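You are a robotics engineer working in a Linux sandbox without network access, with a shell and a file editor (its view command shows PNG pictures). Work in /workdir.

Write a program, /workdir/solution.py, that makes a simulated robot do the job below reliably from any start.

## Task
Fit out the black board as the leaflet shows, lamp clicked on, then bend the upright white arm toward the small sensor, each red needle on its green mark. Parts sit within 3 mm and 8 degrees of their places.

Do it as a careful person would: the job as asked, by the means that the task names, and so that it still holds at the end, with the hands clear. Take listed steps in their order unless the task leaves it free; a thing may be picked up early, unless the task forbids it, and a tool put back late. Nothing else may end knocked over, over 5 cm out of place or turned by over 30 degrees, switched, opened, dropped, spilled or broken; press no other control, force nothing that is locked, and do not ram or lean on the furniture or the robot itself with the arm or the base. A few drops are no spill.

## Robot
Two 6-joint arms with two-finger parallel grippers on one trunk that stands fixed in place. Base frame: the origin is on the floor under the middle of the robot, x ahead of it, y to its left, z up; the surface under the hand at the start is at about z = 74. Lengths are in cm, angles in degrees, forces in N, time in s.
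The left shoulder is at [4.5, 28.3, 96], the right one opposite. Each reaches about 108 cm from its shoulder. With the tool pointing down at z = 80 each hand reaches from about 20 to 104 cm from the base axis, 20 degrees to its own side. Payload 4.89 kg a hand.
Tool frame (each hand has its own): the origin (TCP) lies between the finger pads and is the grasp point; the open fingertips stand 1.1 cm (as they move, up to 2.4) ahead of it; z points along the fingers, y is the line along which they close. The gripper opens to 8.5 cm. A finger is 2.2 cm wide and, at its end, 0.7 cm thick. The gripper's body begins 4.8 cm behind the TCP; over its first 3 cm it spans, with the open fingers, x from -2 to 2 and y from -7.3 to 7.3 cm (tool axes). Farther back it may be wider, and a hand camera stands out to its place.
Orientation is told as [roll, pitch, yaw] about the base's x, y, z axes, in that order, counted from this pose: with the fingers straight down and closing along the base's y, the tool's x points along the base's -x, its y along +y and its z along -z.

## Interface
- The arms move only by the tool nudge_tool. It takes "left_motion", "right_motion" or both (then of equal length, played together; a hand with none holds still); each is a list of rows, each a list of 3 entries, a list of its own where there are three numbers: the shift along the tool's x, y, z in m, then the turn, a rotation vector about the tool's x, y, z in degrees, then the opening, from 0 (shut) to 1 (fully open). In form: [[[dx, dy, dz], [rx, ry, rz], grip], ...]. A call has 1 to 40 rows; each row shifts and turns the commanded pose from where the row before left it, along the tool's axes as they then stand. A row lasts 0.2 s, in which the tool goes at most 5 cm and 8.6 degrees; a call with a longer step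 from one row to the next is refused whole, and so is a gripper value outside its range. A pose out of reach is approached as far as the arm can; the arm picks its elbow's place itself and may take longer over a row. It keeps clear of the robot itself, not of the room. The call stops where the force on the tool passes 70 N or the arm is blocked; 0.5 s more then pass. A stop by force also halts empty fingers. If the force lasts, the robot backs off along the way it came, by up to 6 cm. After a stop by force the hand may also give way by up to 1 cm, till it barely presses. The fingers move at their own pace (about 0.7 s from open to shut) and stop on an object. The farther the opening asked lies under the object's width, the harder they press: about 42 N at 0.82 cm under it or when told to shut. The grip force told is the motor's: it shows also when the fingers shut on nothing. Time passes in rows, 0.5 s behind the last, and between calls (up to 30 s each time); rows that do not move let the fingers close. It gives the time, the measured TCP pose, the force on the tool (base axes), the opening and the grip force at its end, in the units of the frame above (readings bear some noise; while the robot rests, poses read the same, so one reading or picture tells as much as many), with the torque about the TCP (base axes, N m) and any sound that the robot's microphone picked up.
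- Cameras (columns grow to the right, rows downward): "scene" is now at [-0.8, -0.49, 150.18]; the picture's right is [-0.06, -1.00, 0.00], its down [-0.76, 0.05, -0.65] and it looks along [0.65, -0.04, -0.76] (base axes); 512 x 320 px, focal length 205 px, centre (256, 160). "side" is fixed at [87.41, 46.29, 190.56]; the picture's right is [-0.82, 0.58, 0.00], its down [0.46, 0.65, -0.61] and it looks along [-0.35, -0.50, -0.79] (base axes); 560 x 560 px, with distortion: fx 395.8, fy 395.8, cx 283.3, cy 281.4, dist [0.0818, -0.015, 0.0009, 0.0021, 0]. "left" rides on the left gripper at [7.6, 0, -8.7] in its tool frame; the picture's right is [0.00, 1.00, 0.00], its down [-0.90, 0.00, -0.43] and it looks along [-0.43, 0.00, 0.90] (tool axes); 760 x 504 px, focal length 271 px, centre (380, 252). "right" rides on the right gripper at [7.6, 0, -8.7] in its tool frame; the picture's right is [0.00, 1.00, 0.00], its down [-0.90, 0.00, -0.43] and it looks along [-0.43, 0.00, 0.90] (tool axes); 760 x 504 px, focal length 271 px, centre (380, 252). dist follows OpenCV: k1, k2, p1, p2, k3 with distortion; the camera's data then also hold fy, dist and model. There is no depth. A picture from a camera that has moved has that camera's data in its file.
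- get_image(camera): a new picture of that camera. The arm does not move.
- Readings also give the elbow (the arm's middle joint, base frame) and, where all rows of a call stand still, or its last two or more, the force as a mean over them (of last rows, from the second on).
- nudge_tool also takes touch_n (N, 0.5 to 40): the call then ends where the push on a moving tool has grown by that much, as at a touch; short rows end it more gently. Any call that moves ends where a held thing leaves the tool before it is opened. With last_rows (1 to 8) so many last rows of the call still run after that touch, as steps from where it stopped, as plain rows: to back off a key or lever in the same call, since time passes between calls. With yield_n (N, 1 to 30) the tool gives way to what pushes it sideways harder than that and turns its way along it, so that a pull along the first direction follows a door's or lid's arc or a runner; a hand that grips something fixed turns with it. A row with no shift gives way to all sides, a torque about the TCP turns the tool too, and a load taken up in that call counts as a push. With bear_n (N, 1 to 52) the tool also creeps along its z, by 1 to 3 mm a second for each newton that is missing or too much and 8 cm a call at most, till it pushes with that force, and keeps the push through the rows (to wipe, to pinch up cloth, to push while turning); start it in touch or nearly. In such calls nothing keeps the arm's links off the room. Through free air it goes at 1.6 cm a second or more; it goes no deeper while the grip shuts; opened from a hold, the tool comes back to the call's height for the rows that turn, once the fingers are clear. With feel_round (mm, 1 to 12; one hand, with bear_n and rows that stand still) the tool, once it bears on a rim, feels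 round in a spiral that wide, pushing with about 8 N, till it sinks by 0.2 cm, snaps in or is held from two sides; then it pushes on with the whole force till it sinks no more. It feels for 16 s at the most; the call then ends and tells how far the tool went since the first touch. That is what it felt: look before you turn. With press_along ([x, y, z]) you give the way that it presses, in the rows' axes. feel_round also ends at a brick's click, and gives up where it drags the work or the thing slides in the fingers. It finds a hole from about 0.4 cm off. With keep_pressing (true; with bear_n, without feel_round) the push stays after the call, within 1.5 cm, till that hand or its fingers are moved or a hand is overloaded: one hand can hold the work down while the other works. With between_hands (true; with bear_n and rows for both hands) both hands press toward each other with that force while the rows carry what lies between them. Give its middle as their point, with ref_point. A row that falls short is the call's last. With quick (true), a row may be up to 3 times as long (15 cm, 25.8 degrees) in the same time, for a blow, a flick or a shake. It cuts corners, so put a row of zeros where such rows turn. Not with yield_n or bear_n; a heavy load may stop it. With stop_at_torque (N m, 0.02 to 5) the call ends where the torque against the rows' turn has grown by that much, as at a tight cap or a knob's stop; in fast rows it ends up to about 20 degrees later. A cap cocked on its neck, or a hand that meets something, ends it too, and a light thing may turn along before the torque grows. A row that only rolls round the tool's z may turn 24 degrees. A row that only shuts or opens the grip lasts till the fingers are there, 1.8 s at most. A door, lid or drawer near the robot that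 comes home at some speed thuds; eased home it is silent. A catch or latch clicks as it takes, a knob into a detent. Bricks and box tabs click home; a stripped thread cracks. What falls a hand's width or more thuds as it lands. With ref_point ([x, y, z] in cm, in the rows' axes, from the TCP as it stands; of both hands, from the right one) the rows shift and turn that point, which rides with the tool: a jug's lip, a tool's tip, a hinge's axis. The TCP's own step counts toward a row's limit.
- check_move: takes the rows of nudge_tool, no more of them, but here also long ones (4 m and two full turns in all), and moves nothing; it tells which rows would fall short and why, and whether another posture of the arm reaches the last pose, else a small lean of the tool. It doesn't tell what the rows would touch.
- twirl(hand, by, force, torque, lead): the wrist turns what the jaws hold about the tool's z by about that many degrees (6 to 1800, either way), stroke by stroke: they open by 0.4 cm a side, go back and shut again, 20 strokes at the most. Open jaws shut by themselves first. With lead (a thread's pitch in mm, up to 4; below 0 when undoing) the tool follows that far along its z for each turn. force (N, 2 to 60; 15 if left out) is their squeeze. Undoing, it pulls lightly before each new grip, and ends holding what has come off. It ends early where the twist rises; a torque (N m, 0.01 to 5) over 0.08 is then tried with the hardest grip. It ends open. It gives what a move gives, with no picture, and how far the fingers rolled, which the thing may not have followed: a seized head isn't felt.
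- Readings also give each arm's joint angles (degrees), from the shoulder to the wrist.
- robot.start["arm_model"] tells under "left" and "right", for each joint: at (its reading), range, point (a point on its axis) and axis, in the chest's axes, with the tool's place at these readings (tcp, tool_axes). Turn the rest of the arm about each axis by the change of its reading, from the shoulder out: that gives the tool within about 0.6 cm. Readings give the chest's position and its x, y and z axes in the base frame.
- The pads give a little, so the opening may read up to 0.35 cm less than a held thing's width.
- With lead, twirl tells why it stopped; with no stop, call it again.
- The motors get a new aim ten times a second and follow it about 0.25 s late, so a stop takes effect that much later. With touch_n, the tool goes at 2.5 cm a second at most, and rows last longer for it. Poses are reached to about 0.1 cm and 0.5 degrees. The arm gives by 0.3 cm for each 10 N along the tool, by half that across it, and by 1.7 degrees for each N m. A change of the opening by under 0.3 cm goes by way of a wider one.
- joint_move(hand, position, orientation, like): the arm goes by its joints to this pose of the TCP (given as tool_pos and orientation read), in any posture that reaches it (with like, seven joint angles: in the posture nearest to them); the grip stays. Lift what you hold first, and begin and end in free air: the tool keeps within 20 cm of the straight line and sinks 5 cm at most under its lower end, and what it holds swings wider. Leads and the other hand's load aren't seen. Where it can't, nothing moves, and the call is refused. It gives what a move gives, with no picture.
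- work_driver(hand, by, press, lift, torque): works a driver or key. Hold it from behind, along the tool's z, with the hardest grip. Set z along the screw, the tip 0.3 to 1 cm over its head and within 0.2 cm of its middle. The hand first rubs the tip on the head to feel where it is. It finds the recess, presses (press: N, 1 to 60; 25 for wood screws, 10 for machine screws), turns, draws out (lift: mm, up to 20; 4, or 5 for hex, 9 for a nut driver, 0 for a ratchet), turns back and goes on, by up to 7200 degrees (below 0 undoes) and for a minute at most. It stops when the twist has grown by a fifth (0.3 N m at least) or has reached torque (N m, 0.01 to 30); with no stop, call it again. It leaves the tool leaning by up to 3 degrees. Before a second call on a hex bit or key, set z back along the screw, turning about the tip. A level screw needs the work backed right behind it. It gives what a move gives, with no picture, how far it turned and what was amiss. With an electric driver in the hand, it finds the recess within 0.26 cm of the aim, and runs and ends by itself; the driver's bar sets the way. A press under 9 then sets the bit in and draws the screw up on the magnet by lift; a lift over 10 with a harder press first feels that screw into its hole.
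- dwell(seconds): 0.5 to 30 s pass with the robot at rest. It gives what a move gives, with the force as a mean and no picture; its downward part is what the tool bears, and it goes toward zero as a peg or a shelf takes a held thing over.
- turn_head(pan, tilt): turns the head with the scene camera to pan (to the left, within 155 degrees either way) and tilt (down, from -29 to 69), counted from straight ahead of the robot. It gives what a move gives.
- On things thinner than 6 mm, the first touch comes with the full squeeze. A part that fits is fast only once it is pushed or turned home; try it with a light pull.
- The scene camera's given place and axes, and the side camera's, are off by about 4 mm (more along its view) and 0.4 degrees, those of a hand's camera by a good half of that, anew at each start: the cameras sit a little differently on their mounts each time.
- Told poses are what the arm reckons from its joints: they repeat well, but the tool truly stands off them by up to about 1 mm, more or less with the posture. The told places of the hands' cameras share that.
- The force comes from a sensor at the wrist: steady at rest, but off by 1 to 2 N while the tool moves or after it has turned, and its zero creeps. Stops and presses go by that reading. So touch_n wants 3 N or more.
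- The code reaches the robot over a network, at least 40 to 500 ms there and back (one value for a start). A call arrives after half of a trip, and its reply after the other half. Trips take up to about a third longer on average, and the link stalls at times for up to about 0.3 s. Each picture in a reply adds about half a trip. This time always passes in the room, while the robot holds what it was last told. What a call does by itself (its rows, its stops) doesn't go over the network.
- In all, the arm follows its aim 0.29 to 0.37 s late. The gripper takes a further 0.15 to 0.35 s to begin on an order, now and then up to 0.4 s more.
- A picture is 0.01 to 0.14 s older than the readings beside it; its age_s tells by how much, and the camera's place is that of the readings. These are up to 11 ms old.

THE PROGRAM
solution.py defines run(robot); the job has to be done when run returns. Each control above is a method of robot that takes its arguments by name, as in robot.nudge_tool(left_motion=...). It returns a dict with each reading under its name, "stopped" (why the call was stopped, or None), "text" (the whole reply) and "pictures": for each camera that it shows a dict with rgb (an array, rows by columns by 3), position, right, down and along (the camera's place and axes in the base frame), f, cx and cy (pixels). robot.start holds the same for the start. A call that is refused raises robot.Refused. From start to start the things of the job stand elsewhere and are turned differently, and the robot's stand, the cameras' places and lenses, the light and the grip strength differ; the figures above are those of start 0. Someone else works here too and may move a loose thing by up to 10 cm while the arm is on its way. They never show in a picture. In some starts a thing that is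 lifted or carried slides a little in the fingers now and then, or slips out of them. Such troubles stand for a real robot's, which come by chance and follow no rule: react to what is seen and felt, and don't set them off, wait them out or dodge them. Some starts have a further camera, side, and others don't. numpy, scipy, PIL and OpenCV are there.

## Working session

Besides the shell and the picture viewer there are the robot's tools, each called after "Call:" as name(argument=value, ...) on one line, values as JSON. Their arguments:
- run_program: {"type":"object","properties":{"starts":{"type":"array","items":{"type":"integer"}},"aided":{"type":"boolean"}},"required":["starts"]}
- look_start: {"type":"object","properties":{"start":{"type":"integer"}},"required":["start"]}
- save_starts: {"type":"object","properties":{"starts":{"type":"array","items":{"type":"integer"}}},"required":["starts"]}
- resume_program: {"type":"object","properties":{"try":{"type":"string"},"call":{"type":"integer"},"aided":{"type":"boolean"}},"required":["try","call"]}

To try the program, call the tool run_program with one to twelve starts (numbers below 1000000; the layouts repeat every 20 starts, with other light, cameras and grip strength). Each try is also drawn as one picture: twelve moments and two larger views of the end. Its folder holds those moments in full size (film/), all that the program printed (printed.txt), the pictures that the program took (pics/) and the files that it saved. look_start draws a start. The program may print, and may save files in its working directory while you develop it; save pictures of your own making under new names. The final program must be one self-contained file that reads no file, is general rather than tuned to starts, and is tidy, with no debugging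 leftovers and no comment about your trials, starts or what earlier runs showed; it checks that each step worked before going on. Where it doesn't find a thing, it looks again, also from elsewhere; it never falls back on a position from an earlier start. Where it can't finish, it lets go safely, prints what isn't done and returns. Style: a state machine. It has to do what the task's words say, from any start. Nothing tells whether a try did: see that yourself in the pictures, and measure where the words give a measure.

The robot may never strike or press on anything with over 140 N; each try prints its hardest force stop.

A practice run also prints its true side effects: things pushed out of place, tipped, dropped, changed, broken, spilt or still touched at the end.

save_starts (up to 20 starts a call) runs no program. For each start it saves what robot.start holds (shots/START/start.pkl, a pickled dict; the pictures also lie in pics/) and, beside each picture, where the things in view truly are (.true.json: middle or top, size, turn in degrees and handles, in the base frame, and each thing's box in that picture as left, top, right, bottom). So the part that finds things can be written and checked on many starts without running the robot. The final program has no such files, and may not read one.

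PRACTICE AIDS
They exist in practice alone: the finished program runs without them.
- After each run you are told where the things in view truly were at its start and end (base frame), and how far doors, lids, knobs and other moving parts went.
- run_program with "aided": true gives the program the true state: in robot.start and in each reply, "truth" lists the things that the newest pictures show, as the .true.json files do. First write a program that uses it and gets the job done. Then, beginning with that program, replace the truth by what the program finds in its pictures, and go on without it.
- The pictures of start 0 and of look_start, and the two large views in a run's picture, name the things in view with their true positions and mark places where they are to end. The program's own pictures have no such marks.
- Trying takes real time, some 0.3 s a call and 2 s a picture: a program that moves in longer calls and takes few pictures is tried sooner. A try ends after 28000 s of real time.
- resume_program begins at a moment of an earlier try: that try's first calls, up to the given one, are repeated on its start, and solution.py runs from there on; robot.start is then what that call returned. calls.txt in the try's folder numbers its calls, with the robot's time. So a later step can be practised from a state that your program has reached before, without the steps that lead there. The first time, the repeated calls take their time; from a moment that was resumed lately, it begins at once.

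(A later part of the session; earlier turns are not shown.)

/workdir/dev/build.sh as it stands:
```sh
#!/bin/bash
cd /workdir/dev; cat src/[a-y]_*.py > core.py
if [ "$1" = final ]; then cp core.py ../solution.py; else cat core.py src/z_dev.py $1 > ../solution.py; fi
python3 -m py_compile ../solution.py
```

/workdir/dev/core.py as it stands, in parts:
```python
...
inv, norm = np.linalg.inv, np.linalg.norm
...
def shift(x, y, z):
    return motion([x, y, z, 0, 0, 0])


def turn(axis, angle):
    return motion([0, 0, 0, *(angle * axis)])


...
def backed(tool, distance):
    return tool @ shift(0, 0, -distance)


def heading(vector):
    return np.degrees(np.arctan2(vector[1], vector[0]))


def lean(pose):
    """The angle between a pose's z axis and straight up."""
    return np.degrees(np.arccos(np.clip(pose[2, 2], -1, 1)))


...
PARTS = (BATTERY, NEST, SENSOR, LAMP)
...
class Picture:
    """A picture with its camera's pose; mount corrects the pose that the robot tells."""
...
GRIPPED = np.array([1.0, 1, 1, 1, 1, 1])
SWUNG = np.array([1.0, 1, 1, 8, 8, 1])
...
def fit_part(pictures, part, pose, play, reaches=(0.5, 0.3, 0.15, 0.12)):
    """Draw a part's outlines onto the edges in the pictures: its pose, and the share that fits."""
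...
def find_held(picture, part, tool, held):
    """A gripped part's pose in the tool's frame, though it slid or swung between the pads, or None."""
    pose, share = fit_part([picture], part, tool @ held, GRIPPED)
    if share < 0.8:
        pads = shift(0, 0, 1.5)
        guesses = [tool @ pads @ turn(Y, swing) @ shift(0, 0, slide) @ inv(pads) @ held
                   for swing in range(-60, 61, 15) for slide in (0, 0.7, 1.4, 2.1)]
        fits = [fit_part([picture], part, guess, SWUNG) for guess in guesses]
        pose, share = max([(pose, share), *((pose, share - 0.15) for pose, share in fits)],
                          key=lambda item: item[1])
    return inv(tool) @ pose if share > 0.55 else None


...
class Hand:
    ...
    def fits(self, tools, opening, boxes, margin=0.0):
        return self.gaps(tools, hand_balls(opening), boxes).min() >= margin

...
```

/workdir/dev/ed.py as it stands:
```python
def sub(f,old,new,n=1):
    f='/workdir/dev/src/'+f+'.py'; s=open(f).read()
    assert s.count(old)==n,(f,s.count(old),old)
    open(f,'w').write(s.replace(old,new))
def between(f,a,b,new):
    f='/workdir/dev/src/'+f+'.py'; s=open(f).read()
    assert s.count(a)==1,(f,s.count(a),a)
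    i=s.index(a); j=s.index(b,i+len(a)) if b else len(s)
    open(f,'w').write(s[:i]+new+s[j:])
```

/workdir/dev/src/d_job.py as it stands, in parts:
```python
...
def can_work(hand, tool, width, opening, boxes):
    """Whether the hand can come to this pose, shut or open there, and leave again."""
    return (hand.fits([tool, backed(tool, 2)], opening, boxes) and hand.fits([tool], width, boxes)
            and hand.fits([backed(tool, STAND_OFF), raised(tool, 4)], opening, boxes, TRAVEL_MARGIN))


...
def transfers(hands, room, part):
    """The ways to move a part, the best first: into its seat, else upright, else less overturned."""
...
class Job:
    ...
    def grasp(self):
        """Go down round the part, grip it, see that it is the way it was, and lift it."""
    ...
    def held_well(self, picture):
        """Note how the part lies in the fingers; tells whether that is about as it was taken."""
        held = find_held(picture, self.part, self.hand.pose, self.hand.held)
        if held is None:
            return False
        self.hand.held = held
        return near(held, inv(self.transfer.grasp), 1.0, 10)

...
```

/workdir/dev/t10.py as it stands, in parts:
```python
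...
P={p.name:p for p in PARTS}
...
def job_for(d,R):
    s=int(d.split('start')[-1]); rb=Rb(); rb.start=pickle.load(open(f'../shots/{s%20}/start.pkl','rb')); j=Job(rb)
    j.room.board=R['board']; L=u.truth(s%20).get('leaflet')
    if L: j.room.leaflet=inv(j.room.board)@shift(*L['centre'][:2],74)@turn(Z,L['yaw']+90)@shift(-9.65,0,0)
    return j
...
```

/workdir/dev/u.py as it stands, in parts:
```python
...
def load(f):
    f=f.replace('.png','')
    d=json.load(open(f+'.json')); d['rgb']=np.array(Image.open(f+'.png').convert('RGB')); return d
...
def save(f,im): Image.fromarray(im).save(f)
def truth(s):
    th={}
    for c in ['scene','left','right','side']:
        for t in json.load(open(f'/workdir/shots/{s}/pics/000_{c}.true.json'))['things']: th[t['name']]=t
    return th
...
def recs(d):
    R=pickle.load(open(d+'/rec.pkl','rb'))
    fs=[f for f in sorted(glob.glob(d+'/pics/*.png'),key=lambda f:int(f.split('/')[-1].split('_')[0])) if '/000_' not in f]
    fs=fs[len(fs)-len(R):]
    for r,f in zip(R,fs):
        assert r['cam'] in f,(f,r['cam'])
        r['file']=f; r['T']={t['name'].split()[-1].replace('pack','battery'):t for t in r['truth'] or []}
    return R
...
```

Call:
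run_program(starts=[1013,1033,1007,1017,1019,1000,1002,1014], aided=true)

```text
start 1013: the program ran to its end; ended at 483 s after 247 calls; force stops 0; side effects: none; picture: runs/019_start1013/film.png
truly, at the start (base frame, cm): battery pack middle [81.4, -1.2, 75.5], turned -5.0 degrees; sensor nest middle [45.7, 26.8, 75.2], turned -164.0 degrees; small target sensor middle [69.3, 43.9, 75.1], turned 29.0 degrees; warning lamp middle [48.6, -6.6, 76.1], turned -21.0 degrees; teaching arm wrist middle [69.0, 1.2, 108.7], turned to -0.0 degrees (shut -15.0, open 90.0); teaching arm elbow middle [69.0, 1.2, 100.2], turned to -0.0 degrees (shut -15.0, open 90.0); teaching arm shoulder middle [68.9, 1.2, 89.5], turned to 0.0 degrees (shut -15.0, open 60.0); teaching arm turret middle [68.9, 1.2, 82.2], turned to 0.0 degrees (shut -30.0, open 60.0); large setting master middle [48.1, 75.2, 75.8], turned -90.0 degrees; blue tray middle [73.3, 83.7, 75.4], turned -90.0 degrees
truly, at the end (base frame, cm): battery pack middle [56.7, 4.2, 77.0], turned -90.0 degrees; sensor nest middle [57.1, 21.9, 76.7], turned -90.0 degrees; small target sensor middle [57.0, 21.9, 78.4], turned 90.0 degrees; warning lamp middle [71.0, 25.5, 78.6], turned -37.0 degrees; vacuum manifold middle [51.5, -70.3, 74.6], turned -90.0 degrees; large setting master middle [48.1, 75.2, 75.8], turned -90.0 degrees; wrist adapter middle [51.5, -79.8, 77.5], turned -90.0 degrees; teaching arm wrist middle [59.6, 17.9, 87.2], turned to 44.2 degrees (shut -15.0, open 90.0)
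truly, parts that move: teaching arm wrist turns from -15 (shut) to 90 (open) degrees: -0 at the start, -0 to 44.2 on the way, 44.2 at the end; teaching arm elbow turns from -15 (shut) to 90 (open) degrees: -0 at the start, -0 to 61 on the way, 61 at the end; teaching arm shoulder turns from -15 (shut) to 60 (open) degrees: 0 at the start, 0 to 46.5 on the way, 45.9 at the end; teaching arm turret turns from -30 (shut) to 60 (open) degrees: 0 at the start, 0 to 29.7 on the way, 29.6 at the end
CARRY: the left hand fell short: stopped in row 6 (left hand): the held thing left the tool; the commanded pose is now the measured one
CARRY: the left hand fell short: stopped in row 7 (left hand): the held thing left the tool; the commanded pose is now the measured one
CARRY: the left hand fell short: stopped in row 3 (left hand): the held thing left the tool; the commanded pose is now the measured one
The board is fitted out and each needle is on its mark.

start 1033: the program ran to its end; ended at 586 s after 272 calls; force stops 0; side effects: none; picture: runs/019_start1033/film.png
truly, at the start (base frame, cm): battery pack middle [81.4, -1.2, 75.5], turned -5.0 degrees; sensor nest middle [45.7, 26.8, 75.2], turned -164.0 degrees; small target sensor middle [69.3, 43.9, 75.1], turned 29.0 degrees; warning lamp middle [48.6, -6.6, 76.1], turned -21.0 degrees; teaching arm wrist middle [69.0, 1.2, 108.7], turned to -0.0 degrees (shut -15.0, open 90.0); teaching arm elbow middle [69.0, 1.2, 100.2], turned to -0.0 degrees (shut -15.0, open 90.0); teaching arm shoulder middle [68.9, 1.2, 89.5], turned to 0.0 degrees (shut -15.0, open 60.0); teaching arm turret middle [68.9, 1.2, 82.2], turned to 0.0 degrees (shut -30.0, open 60.0)
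truly, at the end (base frame, cm): battery pack middle [56.7, 4.3, 77.0], turned -90.0 degrees; sensor nest middle [57.1, 21.8, 76.7], turned -90.0 degrees; small target sensor middle [57.2, 21.8, 78.4], turned 90.0 degrees; warning lamp middle [71.0, 25.5, 78.6], turned -43.0 degrees; vacuum manifold middle [51.5, -70.3, 74.6], turned -90.0 degrees; large setting master middle [48.1, 75.2, 75.8], turned -90.0 degrees; wrist adapter middle [51.5, -79.8, 77.5], turned -90.0 degrees; teaching arm wrist middle [59.5, 17.9, 87.2], turned to 44.6 degrees (shut -15.0, open 90.0)
truly, parts that move: teaching arm wrist turns from -15 (shut) to 90 (open) degrees: -0 at the start, -0 to 44.6 on the way, 44.6 at the end; teaching arm elbow turns from -15 (shut) to 90 (open) degrees: -0 at the start, -0 to 60.9 on the way, 60.9 at the end; teaching arm shoulder turns from -15 (shut) to 60 (open) degrees: 0 at the start, 0 to 46.5 on the way, 45.9 at the end; teaching arm turret turns from -30 (shut) to 60 (open) degrees: 0 at the start, -0.1 to 29.9 on the way, 29.6 at the end
CARRY: the battery has slipped
CARRY: the battery has slipped
CARRY: the left hand fell short: stopped in row 2 (left hand): the force on the tool changed by as much as was asked; the commanded pose now lies on the row's line, as far along as the tool got
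CARRY: the left hand fell short: stopped in row 3 (left hand): the held thing left the tool; the commanded pose is now the measured one
CARRY: the left hand fell short: stopped in row 6 (left hand): the held thing left the tool; the commanded pose is now the measured one
The board is fitted out and each needle is on its mark.

start 1007: the program ran to its end; ended at 398 s after 207 calls; force stops 0; side effects: none; picture: runs/019_start1007/film.png
truly, at the start (base frame, cm): battery pack middle [47.6, -15.7, 75.5], turned 20.0 degrees; sensor nest middle [53.9, 29.9, 75.2], turned 79.0 degrees; small target sensor middle [55.9, 45.2, 75.1], turned 83.0 degrees; warning lamp middle [58.3, -22.3, 76.1], turned -8.0 degrees; teaching arm wrist middle [64.0, -3.8, 108.7], turned to -0.0 degrees (shut -15.0, open 90.0); teaching arm elbow middle [64.0, -3.8, 100.2], turned to -0.0 degrees (shut -15.0, open 90.0); teaching arm shoulder middle [63.9, -3.8, 89.5], turned to 0.0 degrees (shut -15.0, open 60.0); teaching arm turret middle [63.9, -3.8, 82.2], turned to 0.0 degrees (shut -30.0, open 60.0); leaflet middle [89.7, 39.4, 87.3], turned -86.0 degrees
truly, at the end (base frame, cm): battery pack middle [51.7, -0.7, 77.0], turned 90.0 degrees; sensor nest middle [52.1, 16.8, 76.7], turned 90.0 degrees; small target sensor middle [52.2, 16.8, 78.4], turned 90.0 degrees; warning lamp middle [66.0, 20.5, 78.6], turned -117.0 degrees; large setting master middle [43.1, 70.2, 75.8], turned -90.0 degrees; vacuum manifold middle [46.5, -75.3, 74.6], turned -90.0 degrees; wrist adapter middle [46.5, -84.8, 77.5], turned -90.0 degrees; blue tray middle [68.3, 78.7, 75.4], turned -90.0 degrees
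truly, parts that move: teaching arm wrist turns from -15 (shut) to 90 (open) degrees: -0 at the start, -0 to 45.5 on the way, 45.5 at the end; teaching arm elbow turns from -15 (shut) to 90 (open) degrees: -0 at the start, -0 to 60.6 on the way, 60.6 at the end; teaching arm shoulder turns from -15 (shut) to 60 (open) degrees: 0 at the start, 0 to 47.7 on the way, 46.9 at the end; teaching arm turret turns from -30 (shut) to 60 (open) degrees: 0 at the start, 0 to 30.8 on the way, 30 at the end
CARRY: the left hand fell short: stopped in row 4 (left hand): the held thing left the tool; the commanded pose is now the measured one
CARRY: the right hand fell short: stopped in row 3 (right hand): the force on the tool changed by as much as was asked; the commanded pose now lies on the row's line, as far along as the tool got
The board is fitted out and each needle is on its mark.

start 1017: the program ran to its end; ended at 557 s after 268 calls; force stops 0; side effects: none; picture: runs/019_start1017/film.png
truly, at the start (base frame, cm): battery pack middle [43.4, -18.5, 75.5], turned -133.0 degrees; sensor nest middle [53.2, 43.1, 75.2], turned 110.0 degrees; small target sensor middle [68.5, 39.8, 75.1], turned -125.0 degrees; warning lamp middle [61.9, -16.4, 76.1], turned -120.0 degrees; teaching arm elbow middle [64.0, -3.8, 100.2], turned to -0.0 degrees (shut -15.0, open 90.0); teaching arm wrist middle [64.0, -3.8, 108.7], turned to -0.0 degrees (shut -15.0, open 90.0); teaching arm shoulder middle [63.9, -3.8, 89.5], turned to 0.0 degrees (shut -15.0, open 60.0); teaching arm turret middle [63.9, -3.8, 82.2], turned to 0.0 degrees (shut -30.0, open 60.0); leaflet middle [86.0, 31.3, 87.3], turned -98.0 degrees
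truly, at the end (base frame, cm): battery pack middle [51.7, -0.8, 77.0], turned 90.0 degrees; sensor nest middle [52.1, 16.9, 76.7], turned -90.0 degrees; small target sensor middle [52.0, 16.9, 78.4], turned -90.0 degrees; warning lamp middle [66.0, 20.5, 78.6], turned -135.0 degrees; large setting master middle [43.1, 70.2, 75.8], turned -90.0 degrees; vacuum manifold middle [46.5, -75.3, 74.6], turned -90.0 degrees; wrist adapter middle [46.5, -84.8, 77.5], turned -90.0 degrees; blue tray middle [68.3, 78.7, 75.4], turned -90.0 degrees
truly, parts that move: teaching arm elbow turns from -15 (shut) to 90 (open) degrees: -0 at the start, -0 to 60.7 on the way, 60.7 at the end; teaching arm wrist turns from -15 (shut) to 90 (open) degrees: -0 at the start, -0 to 45.9 on the way, 45.9 at the end; teaching arm shoulder turns from -15 (shut) to 60 (open) degrees: 0 at the start, 0 to 47 on the way, 46.3 at the end; teaching arm turret turns from -30 (shut) to 60 (open) degrees: 0 at the start, 0 to 30.1 on the way, 29.7 at the end
CARRY: the right hand fell short: stopped in row 7 (right hand): the held thing left the tool; the commanded pose is now the measured one
CARRY: the nest has slipped
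CARRY: the sensor has slipped
CARRY: the right hand fell short: stopped in row 4 (right hand): the force on the tool changed by as much as was asked; the commanded pose now lies on the row's line, as far along as the tool got
The board is fitted out and each needle is on its mark.

start 1019: the program ran to its end; ended at 475 s after 233 calls; force stops 0; side effects: none; picture: runs/019_start1019/film.png
truly, at the start (base frame, cm): battery pack middle [44.5, -27.6, 75.5], turned 155.0 degrees; sensor nest middle [43.3, 10.5, 75.2], turned 48.0 degrees; small target sensor middle [44.2, -3.5, 75.1], turned -151.0 degrees; warning lamp middle [69.4, -26.3, 76.1], turned 104.0 degrees; teaching arm wrist middle [64.0, -13.7, 108.7], turned to -0.0 degrees (shut -15.0, open 90.0); teaching arm elbow middle [64.0, -13.7, 100.2], turned to -0.0 degrees (shut -15.0, open 90.0); leaflet middle [81.4, 31.3, 87.3], turned -72.0 degrees; teaching arm shoulder middle [63.9, -13.7, 89.5], turned to 0.0 degrees (shut -15.0, open 60.0); teaching arm turret middle [63.9, -13.7, 82.2], turned to 0.0 degrees (shut -30.0, open 60.0)
truly, at the end (base frame, cm): battery pack middle [51.7, -10.7, 77.0], turned 91.0 degrees; sensor nest middle [52.1, 6.8, 76.7], turned 90.0 degrees; small target sensor middle [52.1, 6.8, 78.4], turned -90.0 degrees; warning lamp middle [66.0, 10.5, 78.6], turned 91.0 degrees; large setting master middle [43.1, 60.2, 75.8], turned -90.0 degrees; blue tray middle [68.3, 68.8, 75.4], turned -90.0 degrees; vacuum manifold middle [46.5, -85.3, 74.6], turned -90.0 degrees
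truly, parts that move: teaching arm wrist turns from -15 (shut) to 90 (open) degrees: -0 at the start, -0 to 45.6 on the way, 45.6 at the end; teaching arm elbow turns from -15 (shut) to 90 (open) degrees: -0 at the start, -0 to 60.6 on the way, 60.5 at the end; teaching arm shoulder turns from -15 (shut) to 60 (open) degrees: 0 at the start, 0 to 46.5 on the way, 46.5 at the end; teaching arm turret turns from -30 (shut) to 60 (open) degrees: 0 at the start, -0.2 to 30.5 on the way, 29.8 at the end
CARRY: the right hand fell short: stopped in row 4 (right hand): the held thing left the tool; the commanded pose is now the measured one
CARRY: the sensor has slipped
CARRY: the right hand fell short: stopped in row 5 (right hand): the held thing left the tool; the commanded pose is now the measured one
The board is fitted out and each needle is on its mark.

start 1000: the program ran to its end; ended at 483 s after 245 calls; force stops 0; side effects: none; picture: runs/019_start1000/film.png
truly, at the start (base frame, cm): battery pack middle [56.4, -38.8, 75.5], turned 43.0 degrees; sensor nest middle [73.0, 13.2, 75.2], turned 112.0 degrees; small target sensor middle [68.9, 25.9, 75.1], turned 94.0 degrees; warning lamp middle [75.8, -30.4, 76.1], turned 166.0 degrees; teaching arm elbow middle [64.0, -13.7, 100.2], turned to -0.0 degrees (shut -15.0, open 90.0); teaching arm wrist middle [64.0, -13.7, 108.7], turned to -0.0 degrees (shut -15.0, open 90.0); teaching arm shoulder middle [63.9, -13.7, 89.5], turned to 0.0 degrees (shut -15.0, open 60.0); teaching arm turret middle [63.9, -13.7, 82.2], turned to 0.0 degrees (shut -30.0, open 60.0); leaflet middle [90.5, 16.0, 87.3], turned -83.0 degrees
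truly, at the end (base frame, cm): battery pack middle [51.7, -10.7, 77.0], turned 90.0 degrees; sensor nest middle [52.1, 6.9, 76.7], turned -90.0 degrees; small target sensor middle [52.1, 6.9, 78.4], turned 90.0 degrees; warning lamp middle [66.0, 10.5, 78.6], turned 95.0 degrees; large setting master middle [43.1, 60.2, 75.8], turned -90.0 degrees; blue tray middle [68.3, 68.8, 75.4], turned -90.0 degrees; vacuum manifold middle [46.5, -85.3, 74.6], turned -90.0 degrees
truly, parts that move: teaching arm elbow turns from -15 (shut) to 90 (open) degrees: -0 at the start, -0 to 60.4 on the way, 60.4 at the end; teaching arm wrist turns from -15 (shut) to 90 (open) degrees: -0 at the start, -0 to 45.8 on the way, 45.7 at the end; teaching arm shoulder turns from -15 (shut) to 60 (open) degrees: 0 at the start, -0.1 to 46.5 on the way, 46.2 at the end; teaching arm turret turns from -30 (shut) to 60 (open) degrees: 0 at the start, 0 to 29.4 on the way, 29.1 at the end
CARRY: the battery has slipped
CARRY: the left hand fell short: stopped in row 4 (left hand): the held thing left the tool; the commanded pose is now the measured one
CARRY: the right hand fell short: stopped in row 3 (right hand): the force on the tool changed by as much as was asked; the commanded pose now lies on the row's line, as far along as the tool got
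GRASP: the left hand fell short: stopped in row 12 (left hand): the force on the tool changed by as much as was asked; the commanded pose now lies on the row's line, as far along as the tool got
The board is fitted out and each needle is on its mark.

start 1002: the program ran to its end; ended at 530 s after 250 calls; force stops 0; side effects: none; picture: runs/019_start1002/film.png
truly, at the start (base frame, cm): battery pack middle [46.3, -14.3, 75.5], turned 44.0 degrees; sensor nest middle [46.5, 34.7, 75.2], turned 123.0 degrees; small target sensor middle [60.0, 38.6, 75.1], turned -98.0 degrees; warning lamp middle [42.5, -2.5, 76.1], turned 2.0 degrees; teaching arm wrist middle [64.0, -3.8, 108.7], turned to -0.0 degrees (shut -15.0, open 90.0); teaching arm elbow middle [64.0, -3.8, 100.2], turned to -0.0 degrees (shut -15.0, open 90.0); teaching arm shoulder middle [63.9, -3.8, 89.5], turned to 0.0 degrees (shut -15.0, open 60.0); teaching arm turret middle [63.9, -3.8, 82.2], turned to 0.0 degrees (shut -30.0, open 60.0); leaflet middle [79.8, 18.0, 87.3], turned -89.0 degrees
truly, at the end (base frame, cm): battery pack middle [51.7, -0.7, 77.0], turned 90.0 degrees; sensor nest middle [52.1, 16.8, 76.7], turned 90.0 degrees; small target sensor middle [52.1, 16.8, 78.4], turned 90.0 degrees; warning lamp middle [66.0, 20.5, 78.6], turned -8.0 degrees; large setting master middle [43.1, 70.2, 75.8], turned -90.0 degrees; vacuum manifold middle [46.5, -75.3, 74.6], turned -90.0 degrees; wrist adapter middle [46.5, -84.8, 77.5], turned -90.0 degrees; blue tray middle [68.3, 78.7, 75.4], turned -90.0 degrees
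truly, parts that move: teaching arm wrist turns from -15 (shut) to 90 (open) degrees: -0 at the start, -0 to 44.8 on the way, 44.8 at the end; teaching arm elbow turns from -15 (shut) to 90 (open) degrees: -0 at the start, -0 to 59.5 on the way, 59.5 at the end; teaching arm shoulder turns from -15 (shut) to 60 (open) degrees: 0 at the start, 0 to 46.2 on the way, 45.3 at the end; teaching arm turret turns from -30 (shut) to 60 (open) degrees: 0 at the start, -0.1 to 29.7 on the way, 29.5 at the end
ALIGN: the battery does not go in
CARRY: the left hand fell short: stopped in row 3 (left hand): the held thing left the tool; the commanded pose is now the measured one
CARRY: the left hand fell short: stopped in row 7 (left hand): the held thing left the tool; the commanded pose is now the measured one
The board is fitted out and each needle is on its mark.

start 1014: the program ran to its end; ended at 410 s after 215 calls; force stops 0; side effects: none; picture: runs/019_start1014/film.png
truly, at the start (base frame, cm): battery pack middle [54.6, -18.6, 75.5], turned -78.0 degrees; sensor nest middle [82.0, 29.1, 75.2], turned 107.0 degrees; small target sensor middle [52.6, 11.1, 75.1], turned 102.0 degrees; warning lamp middle [62.8, -28.7, 76.1], turned 34.0 degrees; teaching arm wrist middle [74.0, -8.8, 108.7], turned to -0.0 degrees (shut -15.0, open 90.0); teaching arm elbow middle [74.0, -8.8, 100.2], turned to -0.0 degrees (shut -15.0, open 90.0); teaching arm shoulder middle [73.9, -8.8, 89.5], turned to 0.0 degrees (shut -15.0, open 60.0); teaching arm turret middle [73.8, -8.8, 82.2], turned to 0.0 degrees (shut -30.0, open 60.0)
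truly, at the end (base frame, cm): battery pack middle [61.7, -5.8, 77.0], turned -90.0 degrees; sensor nest middle [62.1, 11.8, 76.7], turned -90.0 degrees; small target sensor middle [62.1, 11.8, 78.4], turned 90.0 degrees; warning lamp middle [76.0, 15.5, 78.6], turned 24.0 degrees; large setting master middle [53.1, 65.2, 75.8], turned -90.0 degrees; vacuum manifold middle [56.5, -80.3, 74.6], turned -90.0 degrees; wrist adapter middle [56.5, -89.8, 77.5], turned -90.0 degrees; blue tray middle [78.3, 73.7, 75.4], turned -90.0 degrees
truly, parts that move: teaching arm wrist turns from -15 (shut) to 90 (open) degrees: -0 at the start, -0 to 44.9 on the way, 44.8 at the end; teaching arm elbow turns from -15 (shut) to 90 (open) degrees: -0 at the start, -0 to 60.5 on the way, 60.5 at the end; teaching arm shoulder turns from -15 (shut) to 60 (open) degrees: 0 at the start, 0 to 46.1 on the way, 45.9 at the end; teaching arm turret turns from -30 (shut) to 60 (open) degrees: 0 at the start, -0.1 to 30.2 on the way, 29.8 at the end
CARRY: the left hand fell short: stopped in row 4 (left hand): the force on the tool changed by as much as was asked; the commanded pose now lies on the row's line, as far along as the tool got
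The board is fitted out and each needle is on its mark.
```

```bash
cd /workdir/runs; grep -B40 -A3 'does not go in' 019_start1002/log.txt | grep -v '^ALIGN' | cut -c1-150 | tail -36; echo ======; grep -B12 -A12 'TROUBLE.*row 12' 019_start1000/log.txt | cut -c1-170
```

```text
  #41 r 4  [51.71, -1.0, 81.48] [-0.1, -1.6, 90.3] F [0.6, 0.7, -1.8] w 2.99  
  #42 PIC 15 right [('pack', [51.7, -0.9, 79.0], 90.0, 12)]
      fit_part battery [51.67 -0.91 79.3 ] yaw 90.4 lean 2.8 share 0.80
      find_held [ 0.03  0.04  0.31 -0.29 -1.14  0.08]
  #43 r 2  [51.8, -0.75, 81.24] [0.3, 1.3, 89.7] F [0.1, 0.0, -0.7] w 2.99  
  #44 r 2  [51.8, -0.75, 81.21] [0.4, 0.8, 90.2] F [-0.4, -0.2, -1.3] w 2.99  
INSERT battery
  #45 r 13 {'touch_n': 5} [51.79, -0.73, 80.21] [0.4, 0.8, 90.2] F [-0.3, 0.3, 0.7] w 2.99 row 7 (right hand): the force on the tool changed by as muc
  #46 r 2 {'bear_n': 10, 'feel_round': 2} [51.8, -0.79, 79.98] [0.3, 0.7, 89.8] F [-1.7, 1.9, 6.8] w 2.99  
  #47 r 4  [51.8, -0.87, 80.9] [0.3, 0.7, 89.8] F [0.4, 0.6, -1.6] w 2.99  
  #48 PIC 16 right [('pack', [51.7, -0.8, 78.5], 90.0, 12)]
      fit_part battery [51.69 -0.82 78.78] yaw 89.8 lean 1.4 share 0.70
      find_held [ 0.06  0.09  0.24 -0.31 -9.37  0.22]
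  #49 r 3 {'touch_n': 6} [51.83, -0.46, 81.29] [0.3, 9.1, 90.2] F [-0.4, 0.4, -0.9] w 2.99  
  #50 PIC 17 right [('pack', [51.8, -0.8, 78.9], 90.0, 4)]
      fit_part battery [51.77 -0.79 79.08] yaw 90.4 lean 0.8 share 0.91
      find_held [ 0.02  0.05  0.26 -0.02 -9.86  0.27]
  #51 r 2  [51.7, -0.4, 81.25] [0.2, 9.6, 89.7] F [0.1, 0.0, -0.7] w 2.99  
  #52 r 2  [51.72, -0.4, 81.21] [-0.4, 10.0, 89.6] F [-0.4, 0.3, -0.4] w 2.99  
INSERT battery
  #53 r 13 {'touch_n': 5} [51.77, -0.42, 80.66] [-0.4, 10.0, 89.6] F [0.2, 0.4, 0.5] w 2.99 row 6 (right hand): the force on the tool changed by as mu
  #54 r 2 {'bear_n': 10, 'feel_round': 3} [51.76, -0.34, 80.48] [-0.9, 11.1, 90.5] F [-0.7, -0.8, 0.6] w 2.99 row 2 (right hand): it sank and bears ag
  #55 r 3  [51.74, -0.36, 81.18] [-0.9, 11.1, 90.5] F [-0.1, -0.1, -1.3] w 2.99  
  #56 PIC 18 right [('pack', [51.7, -0.8, 78.9], 91.0, 2)]
      fit_part battery [51.71 -0.77 78.98] yaw 90.9 lean 1.6 share 0.91
      find_held [ 0.03  0.07  0.25 -0.29 -9.95  0.21]
  #57 r 2  [51.75, -0.37, 81.2] [0.3, 10.0, 89.7] F [0.2, 0.6, -1.1] w 2.99  
  #58 r 2  [51.77, -0.37, 81.21] [0.2, 10.0, 89.7] F [0.0, 0.7, -1.2] w 2.99  
INSERT battery
  #59 r 13 {'touch_n': 5} [51.76, -0.38, 80.46] [0.3, 10.0, 89.7] F [-0.8, -0.1, -0.6] w 2.99 row 7 (right hand): the force on the tool changed by as 
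  #60 r 2 {'bear_n': 10, 'feel_round': 3} [51.77, -0.7, 79.77] [0.0, 7.8, 90.0] F [-0.6, 0.2, 0.9] w 2.99 row 2 (right hand): it sank and bears again,
  #61 r 4  [51.74, -0.71, 81.23] [0.0, 7.8, 90.0] F [-0.3, -0.4, -1.2] w 2.99  
!! TROUBLE the battery does not go in
RECOVER battery
CHECK_HOLD battery
  #62 r 3  [51.77, -0.71, 83.22] [0.0, 7.8, 90.0] F [-0.2, -0.5, -0.6] w 2.99  
======
RELEASE lamp
  #144 r 1  [53.09, -0.86, 80.53] [3.4, 12.7, -44.2] F [0.4, 0.0, 0.0] w 3.84  
  #145 r 5  [53.73, -1.86, 85.37] [3.4, 12.7, -44.2] F [0.3, -0.6, -0.7] w 3.84  
APPROACH lamp
      transfer left grasp [0.   0.   0.89] yaw 40.0 lean 0.0 w 3.0 open 5.4 goal [ 7.5  13.75  3.1 ] yaw -50.0 lean 0.0 final True
  #146 r 26  [50.05, -57.96, 104.17] [0.0, 0.3, 0.0] F [-0.3, 0.8, -0.8] w 3.84  
  #147 l 1  [50.0, 57.9, 104.02] [0.2, -0.1, 0.1] F [-2.2, -1.7, 1.8] w 5.4  
  #148 l 19  [52.44, -0.12, 83.55] [0.1, 0.0, -4.7] F [-1.7, -1.6, 0.9] w 5.4  
  #149 PIC 39 left [('lamp', [52.2, 0.0, 77.6], 126.0, 0)]
      fit_part lamp [52.23  0.16 77.72] yaw -45.0 lean 0.0 share 0.82
GRASP lamp
  #150 l 12 {'touch_n': 6} [52.18, 0.12, 79.19] [0.0, 0.0, -5.2] F [0.1, -0.8, 0.4] w 5.36 row 12 (left hand): the force on the tool changed by as much as  
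!! TROUBLE the left hand fell short: stopped in row 12 (left hand): the force on the tool changed by as much as was asked; the commanded pose now lies on the row's line, 
RECOVER lamp
  #151 l 1  [52.19, 0.12, 79.2] [0.0, 0.0, -5.2] F [-0.3, -0.5, 0.6] w 5.36  
  #152 l 12 {'touch_n': 10} [52.2, 0.14, 84.23] [0.0, 0.0, -5.2] F [-0.2, 0.1, -0.2] w 5.4  
SEARCH lamp
  #153 l 8  [52.05, 0.25, 86.54] [0.1, -27.3, -45.1] F [-0.7, 0.4, -1.2] w 5.4  
  #154 PIC 40 left [('lamp', [52.2, 0.0, 77.6], 126.0, 0)]
  #155 l 7  [51.08, -0.0, 84.71] [-0.1, -17.5, 0.1] F [-0.9, -0.8, -0.2] w 5.4  
  #156 PIC 41 left [('lamp', [52.2, 0.0, 77.6], 126.0, 0)]
  #157 l 7  [52.0, -0.3, 86.52] [0.1, -27.4, 45.0] F [-1.9, -2.4, 0.4] w 5.4  
  #158 PIC 42 left [('lamp', [52.2, 0.0, 77.6], 126.0, 0)]
      find_fallen 3 [52.14  0.16 77.95] yaw -65.5 lean 2.4
NEXT_STEP lamp
```

```bash
cd /workdir/dev; grep -A14 '#158 PIC' ../runs/019_start1000/log.txt | cut -c1-150; grep -n "def recs" -A14 u.py; cat > t23.py <<'E'
from t10 import *
rows=[]
for d in sorted(glob.glob('../runs/01[4689]_start*')):
    try: R=[r for r in u.recs(d) if r['state'] in('align','check_hold')]
    except Exception as e: continue
    for r in R:
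        part=P[r['part']]; T=r['T'].get(r['part'])
        if not T: continue
        pic=Picture(u.load(r['file']),r['mount']); g=r['tool']@r['held']
        a,sa=fit_part([pic],part,g,GRIPPED)
        ax=np.abs(r['held'][1,:3]); play=np.r_[1,1,1,1+11*ax**2]
        b,sb=fit_part([pic],part,g,play); c,sc=fit_part([pic],part,g,SWUNG)
        rows.append((d[-13:],r['n'],part.name,T['tilt'],lean(g),lean(a),sa,lean(b),sb,lean(c),sc))
pickle.dump(rows,open('/tmp/rows.pkl','wb'))
for n in P:
    A=np.array([r[3:] for r in rows if r[2]==n and abs(r[3]-r[4])<1.2]); print(n,len(A),'err grip/axis/swung 95%%: %.1f %.1f %.1f max %.1f %.1f'%(*[np.percentile(abs(A[:,k]-A[:,0]),95) for k in (2,4,6)],abs(A[:,4]-A[:,0]).max(),abs(A[:,6]-A[:,0]).max()),'gain max %.2f %.2f'%((A[:,5]-A[:,3]).max(),(A[:,7]-A[:,3]).max()),'share min %.2f'%A[:,3].min())
for r in rows:
    if 1.2<=abs(r[3]-r[4])<25: print(*r[:4],'guess %.1f | %.1f %.2f | %.1f %.2f | %.1f %.2f'%r[4:])
E
python3 t23.py; python3 - <<'E'
import u
from PIL import Image
r=[r for r in u.recs('../runs/019_start1000') if r['n']==39][0]; print(r['file'])
Image.fromarray(u.load(r['file'])['rgb']).save('/tmp/v.png')
E
```

```text
  #158 PIC 42 left [('lamp', [52.2, 0.0, 77.6], 126.0, 0)]
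      find_fallen 3 [52.14  0.16 77.95] yaw -65.5 lean 2.4
NEXT_STEP lamp
APPROACH lamp
      transfer left grasp [0.   0.   0.89] yaw 20.0 lean 0.0 w 3.0 open 5.4 goal [ 7.5  13.75  3.1 ] yaw -30.0 lean 0.0 final True
  #159 l 1  [52.0, -0.3, 86.53] [0.1, -27.4, 44.9] F [-1.7, -2.1, 0.7] w 5.4  
  #160 l 6  [52.15, 0.21, 83.66] [-0.2, -0.1, 20.1] F [-1.0, -0.8, 0.3] w 5.4  
  #161 PIC 43 left [('lamp', [52.2, 0.0, 77.6], 126.0, 0)]
      fit_part lamp [52.25  0.22 77.72] yaw -0.1 lean 0.0 share 0.81
GRASP lamp
  #162 l 13 {'touch_n': 6} [52.21, 0.12, 78.62] [0.1, 0.3, 19.6] F [-0.8, -3.2, 2.5] w 5.36  
  #163 l 2  [52.22, 0.17, 78.61] [-0.1, -0.1, 20.0] F [0.3, -3.6, 1.2] w 5.36  
  #164 PIC 44 left [('lamp', [52.2, 0.0, 77.6], 126.0, 0)]
      fit_part lamp [52.27  0.19 77.72] yaw -0.1 lean 0.0 share 0.97
  #165 l 1  [52.33, 0.3, 78.55] [0.0, -0.1, 20.0] F [0.0, 0.3, 1.0] w 2.96  
34:def recs(d):
35-    R=pickle.load(open(d+'/rec.pkl','rb'))
36-    fs=[f for f in sorted(glob.glob(d+'/pics/*.png'),key=lambda f:int(f.split('/')[-1].split('_')[0])) if '/000_' not in f]
37-    fs=fs[len(fs)-len(R):]
38-    for r,f in zip(R,fs):
39-        assert r['cam'] in f,(f,r['cam'])
40-        r['file']=f; r['T']={t['name'].split()[-1].replace('pack','battery'):t for t in r['truth'] or []}
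41-    return R
42-def crop(r,name,half=4.5,px=250,c=None):
43-    d=load(r['file']); c=np.array(r['T'][name]['centre']) if c is None else c; q=proj(d,c); s=d['f']/((c-d['position'])@d['along'])*half
44-    k=px/2/s; M=np.array([[-k,0,px/2+k*q[0]],[0,-k,px/2+k*q[1]]]); im=cv2.warpAffine(d['rgb'],M,(px,px),flags=cv2.INTER_CUBIC)
45-    cv2.putText(im,'%s %d'%(r['file'].split('/')[-3][3:],r['n']),(2,10),0,.35,(255,255,0)); return im,M
battery 74 err grip/axis/swung 95%: 0.6 1.4 1.4 max 1.8 1.7 gain max 0.04 0.04 share min 0.89
nest 73 err grip/axis/swung 95%: 0.9 1.6 1.7 max 2.1 2.1 gain max 0.00 0.00 share min 1.00
sensor 70 err grip/axis/swung 95%: 0.9 1.3 1.4 max 1.5 1.6 gain max 0.00 0.00 share min 1.00
lamp 69 err grip/axis/swung 95%: 0.8 4.6 4.3 max 8.5 8.2 gain max 0.08 0.06 share min 0.38
s/016_start30 18 battery 90 guess 75.2 | 75.2 0.01 | 75.0 0.01 | 74.6 0.04
s/016_start46 47 lamp 33 guess 35.3 | 35.5 1.00 | 36.1 1.00 | 36.2 1.00
s/016_start49 30 nest 0 guess 9.5 | 9.3 0.31 | 10.5 0.34 | 4.6 0.23
s/016_start50 38 lamp 23 guess 0.5 | 0.4 0.40 | 12.6 0.44 | 8.3 0.41
019_start1000 38 lamp 6 guess 1.3 | 1.1 0.50 | 3.5 0.53 | 3.1 0.54
019_start1002 15 battery 12 guess 1.7 | 2.8 0.80 | 10.4 0.91 | 10.4 0.89
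019_start1002 16 battery 12 guess 0.4 | 1.4 0.70 | 11.2 0.91 | 11.0 0.89
019_start1002 17 battery 4 guess 0.3 | 0.8 0.91 | 1.8 0.91 | 1.7 0.91
019_start1002 19 battery 12 guess 2.2 | 3.0 0.76 | 12.5 0.90 | 12.0 0.89
019_start1007 33 lamp 17 guess 0.2 | 0.3 0.45 | 4.4 0.50 | 3.6 0.50
019_start1013 49 lamp 8 guess 0.1 | 0.5 0.85 | 3.2 0.57 | 4.2 0.75
019_start1017 47 lamp 10 guess 0.4 | 1.0 0.90 | 5.9 0.09 | 4.2 0.12
../runs/019_start1000/pics/180_left.png
```

View /tmp/v.png

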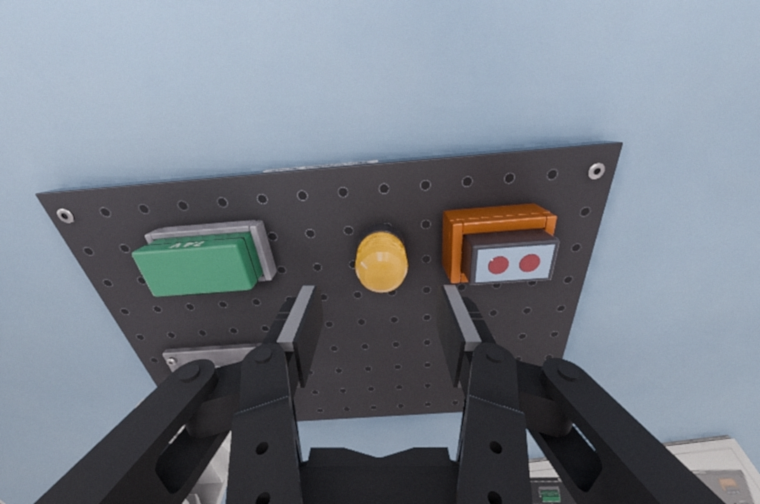

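```bash
cd /workdir/dev; cat > t24.py <<'E'
from t10 import *
N={'battery':'battery pack','nest':'sensor nest','sensor':'small target sensor','lamp':'warning lamp'}
for s in range(20):
    T=u.truth(s); c=T['teaching arm elbow']['centre']; B=shift(c[0]-5.5,c[1]+10.5,75.5)
    j=job_for('start%d'%s,dict(board=B)); j.room.parts={p:shift(*T[N[p.name]]['centre'])@turn(Z,T[N[p.name]]['yaw']) for p in PARTS if N[p.name] in T}
    for p in list(j.room.parts):
        r=next(transfers(j.hands,j.room,p)); print(s,p.name,r.hand.side,r.width,r.opening,r.grasp[:3,3],round(heading(r.grasp[:3,0])),round(heading(r.goal[:3,0])),r.final)
        j.room.parts[p]=B@p.seat
E
./build.sh final; python3 t24.py > /tmp/before.txt & python3 t10.py > /tmp/before10.txt 2>&1; wait
python3 - <<'E'
from ed import *
sub('b_vision','''    if share < 0.8:
        pads''','''    doubt = 0.15 if part.round else 0.06        # by so much must a swung pose fit better
    if share < 0.95 - doubt:
        pads''')
sub('b_vision','share - 0.15)','share - doubt)')
sub('d_job','inv(self.transfer.grasp), 1.0, 10)','inv(self.transfer.grasp), 1.0, 7)')
sub('d_job','hand.fits([tool, backed(tool, 2)], opening, boxes) and','hand.fits([tool, backed(tool, 2)], opening + 0.5, boxes) and')
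E
./build.sh final; python3 t24.py > /tmp/after.txt; diff /tmp/before.txt /tmp/after.txt; tail -3 /tmp/before10.txt
```

```text
78c78
< 19 nest left 3.8 6.199999999999999 [0.   0.   1.56] 180 90 True
---
> 19 nest left 3.8 5.0 [0.   0.   1.56] 180 90 True
    j=job_for(d,R[0]); j.room.parts={q:j.room.board@q.seat for q in PARTS[:PARTS.index(part)]}; j.room.parts[part]=levelled(part,pose)
                                                                                                                   ~~~~~~~~^^^^^^^^^^^
TypeError: levelled() missing 1 required positional argument: 'board'
```

```bash
cd /workdir/dev; sed -i 's/levelled(part,pose)/levelled(part,pose,j.room.board)/' t10.py; mkdir -p ../dev_old; cp t10.py u.py ../dev_old/; sed 's/opening + 0.5, boxes/opening, boxes/' core.py > ../dev_old/core.py; (cd ../dev_old; timeout 560 python3 t10.py 2>&1 | sed 's/ [0-9.]*s$//' > /tmp/b10.txt) & timeout 560 python3 t10.py 2>&1 | sed 's/ [0-9.]*s$//' > /tmp/a10.txt; wait; wc -l /tmp/a10.txt; grep -c None /tmp/a10.txt /tmp/b10.txt; diff /tmp/b10.txt /tmp/a10.txt; rm -r ../dev_old
```

```text
23 /tmp/a10.txt
/tmp/a10.txt:0
/tmp/b10.txt:0
20c20
< lamp start18 93 left w 3.0/4.2 depth 0.55 leans 4 0 goal lean 90
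---
> lamp start18 93 left w 3.0/4.2 depth -0.10 leans 4 0 goal lean 90
```

```bash
cd /workdir/dev; ./build.sh final; grep -c '.\{111,\}' ../solution.py; grep -nE 'truth|open\(|pickle|_log|TODO|debug|start ?[0-9]' ../solution.py; grep -n -B3 '^# -----' ../solution.py | head -40; sed -n '/def route/,/def fall/p' ../solution.py; md5sum ../solution.py
```

```text
0
19-    """A step did not work."""
20-
21-
22:# ---------------------------------------------------------------- poses
--
101-    return np.vstack([CORNERS * (np.array(size) / 2 - bevel * (1 - axis)) for axis in (X, Y, Z)])
102-
103-
104:# ---------------------------------------------------------------- the kit
--
224-    return link_pose(board, [*angles[:index], 0], index) @ JOINTS[index].dial
225-
226-
227:# ---------------------------------------------------------------- seeing
--
627-    return (strong[0] + strong[-1]) / 2
628-
629-
630:# ---------------------------------------------------------------- the room and the robot
--
963-
964-
965-
966:# ---------------------------------------------------------------- choosing a grasp
--
1057-        yield from moves(hands, room, part, source, elsewhere)
1058-
1059-
1060:# ---------------------------------------------------------------- the job
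    def route(self, goal):
        """Poses that lead to the goal clear of all that is known; none if there is no way."""
        start, boxes = self.pose, self.room.boxes(without=self.part)
        balls = hand_balls(self.width)
        if self.part:
            balls = np.vstack([balls, part_balls(self.part, self.held)])
        ends = np.minimum(self.gaps([start, goal], balls, boxes) - 0.1, TRAVEL_MARGIN)
        if ends[1].min() < -0.3:
            return []

        def free(a, b):
            poses = np.array(line(a, b, 1.0, 5))
            away = [norm(poses[:, :3, 3] - end[:3, 3], axis=1)[:, None] for end in (start, goal)]
            needed = np.minimum(ends[0] + 0.1 * away[0], ends[1] + 0.1 * away[1])
            return np.all(self.gaps(poses, balls, boxes) >= np.minimum(needed, 2 * TRAVEL_MARGIN))

        ways = (way for way in self.plain_ways(start, goal) if all(map(free, way, way[1:])))
        stops = (stop for stop in self.scattered(start, goal) if free(stop, stop))
        ways = itertools.chain(ways, winding_ways(start, goal, stops, free))
        if self.part:
            ways = iter(sorted((lowered(way, free) for way in itertools.islice(ways, 7)), key=self.fall))
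        return next(ways, [])[1:]

    def fall(self, way):
7563c51400e55c5d08682671b520128f  ../solution.py
```

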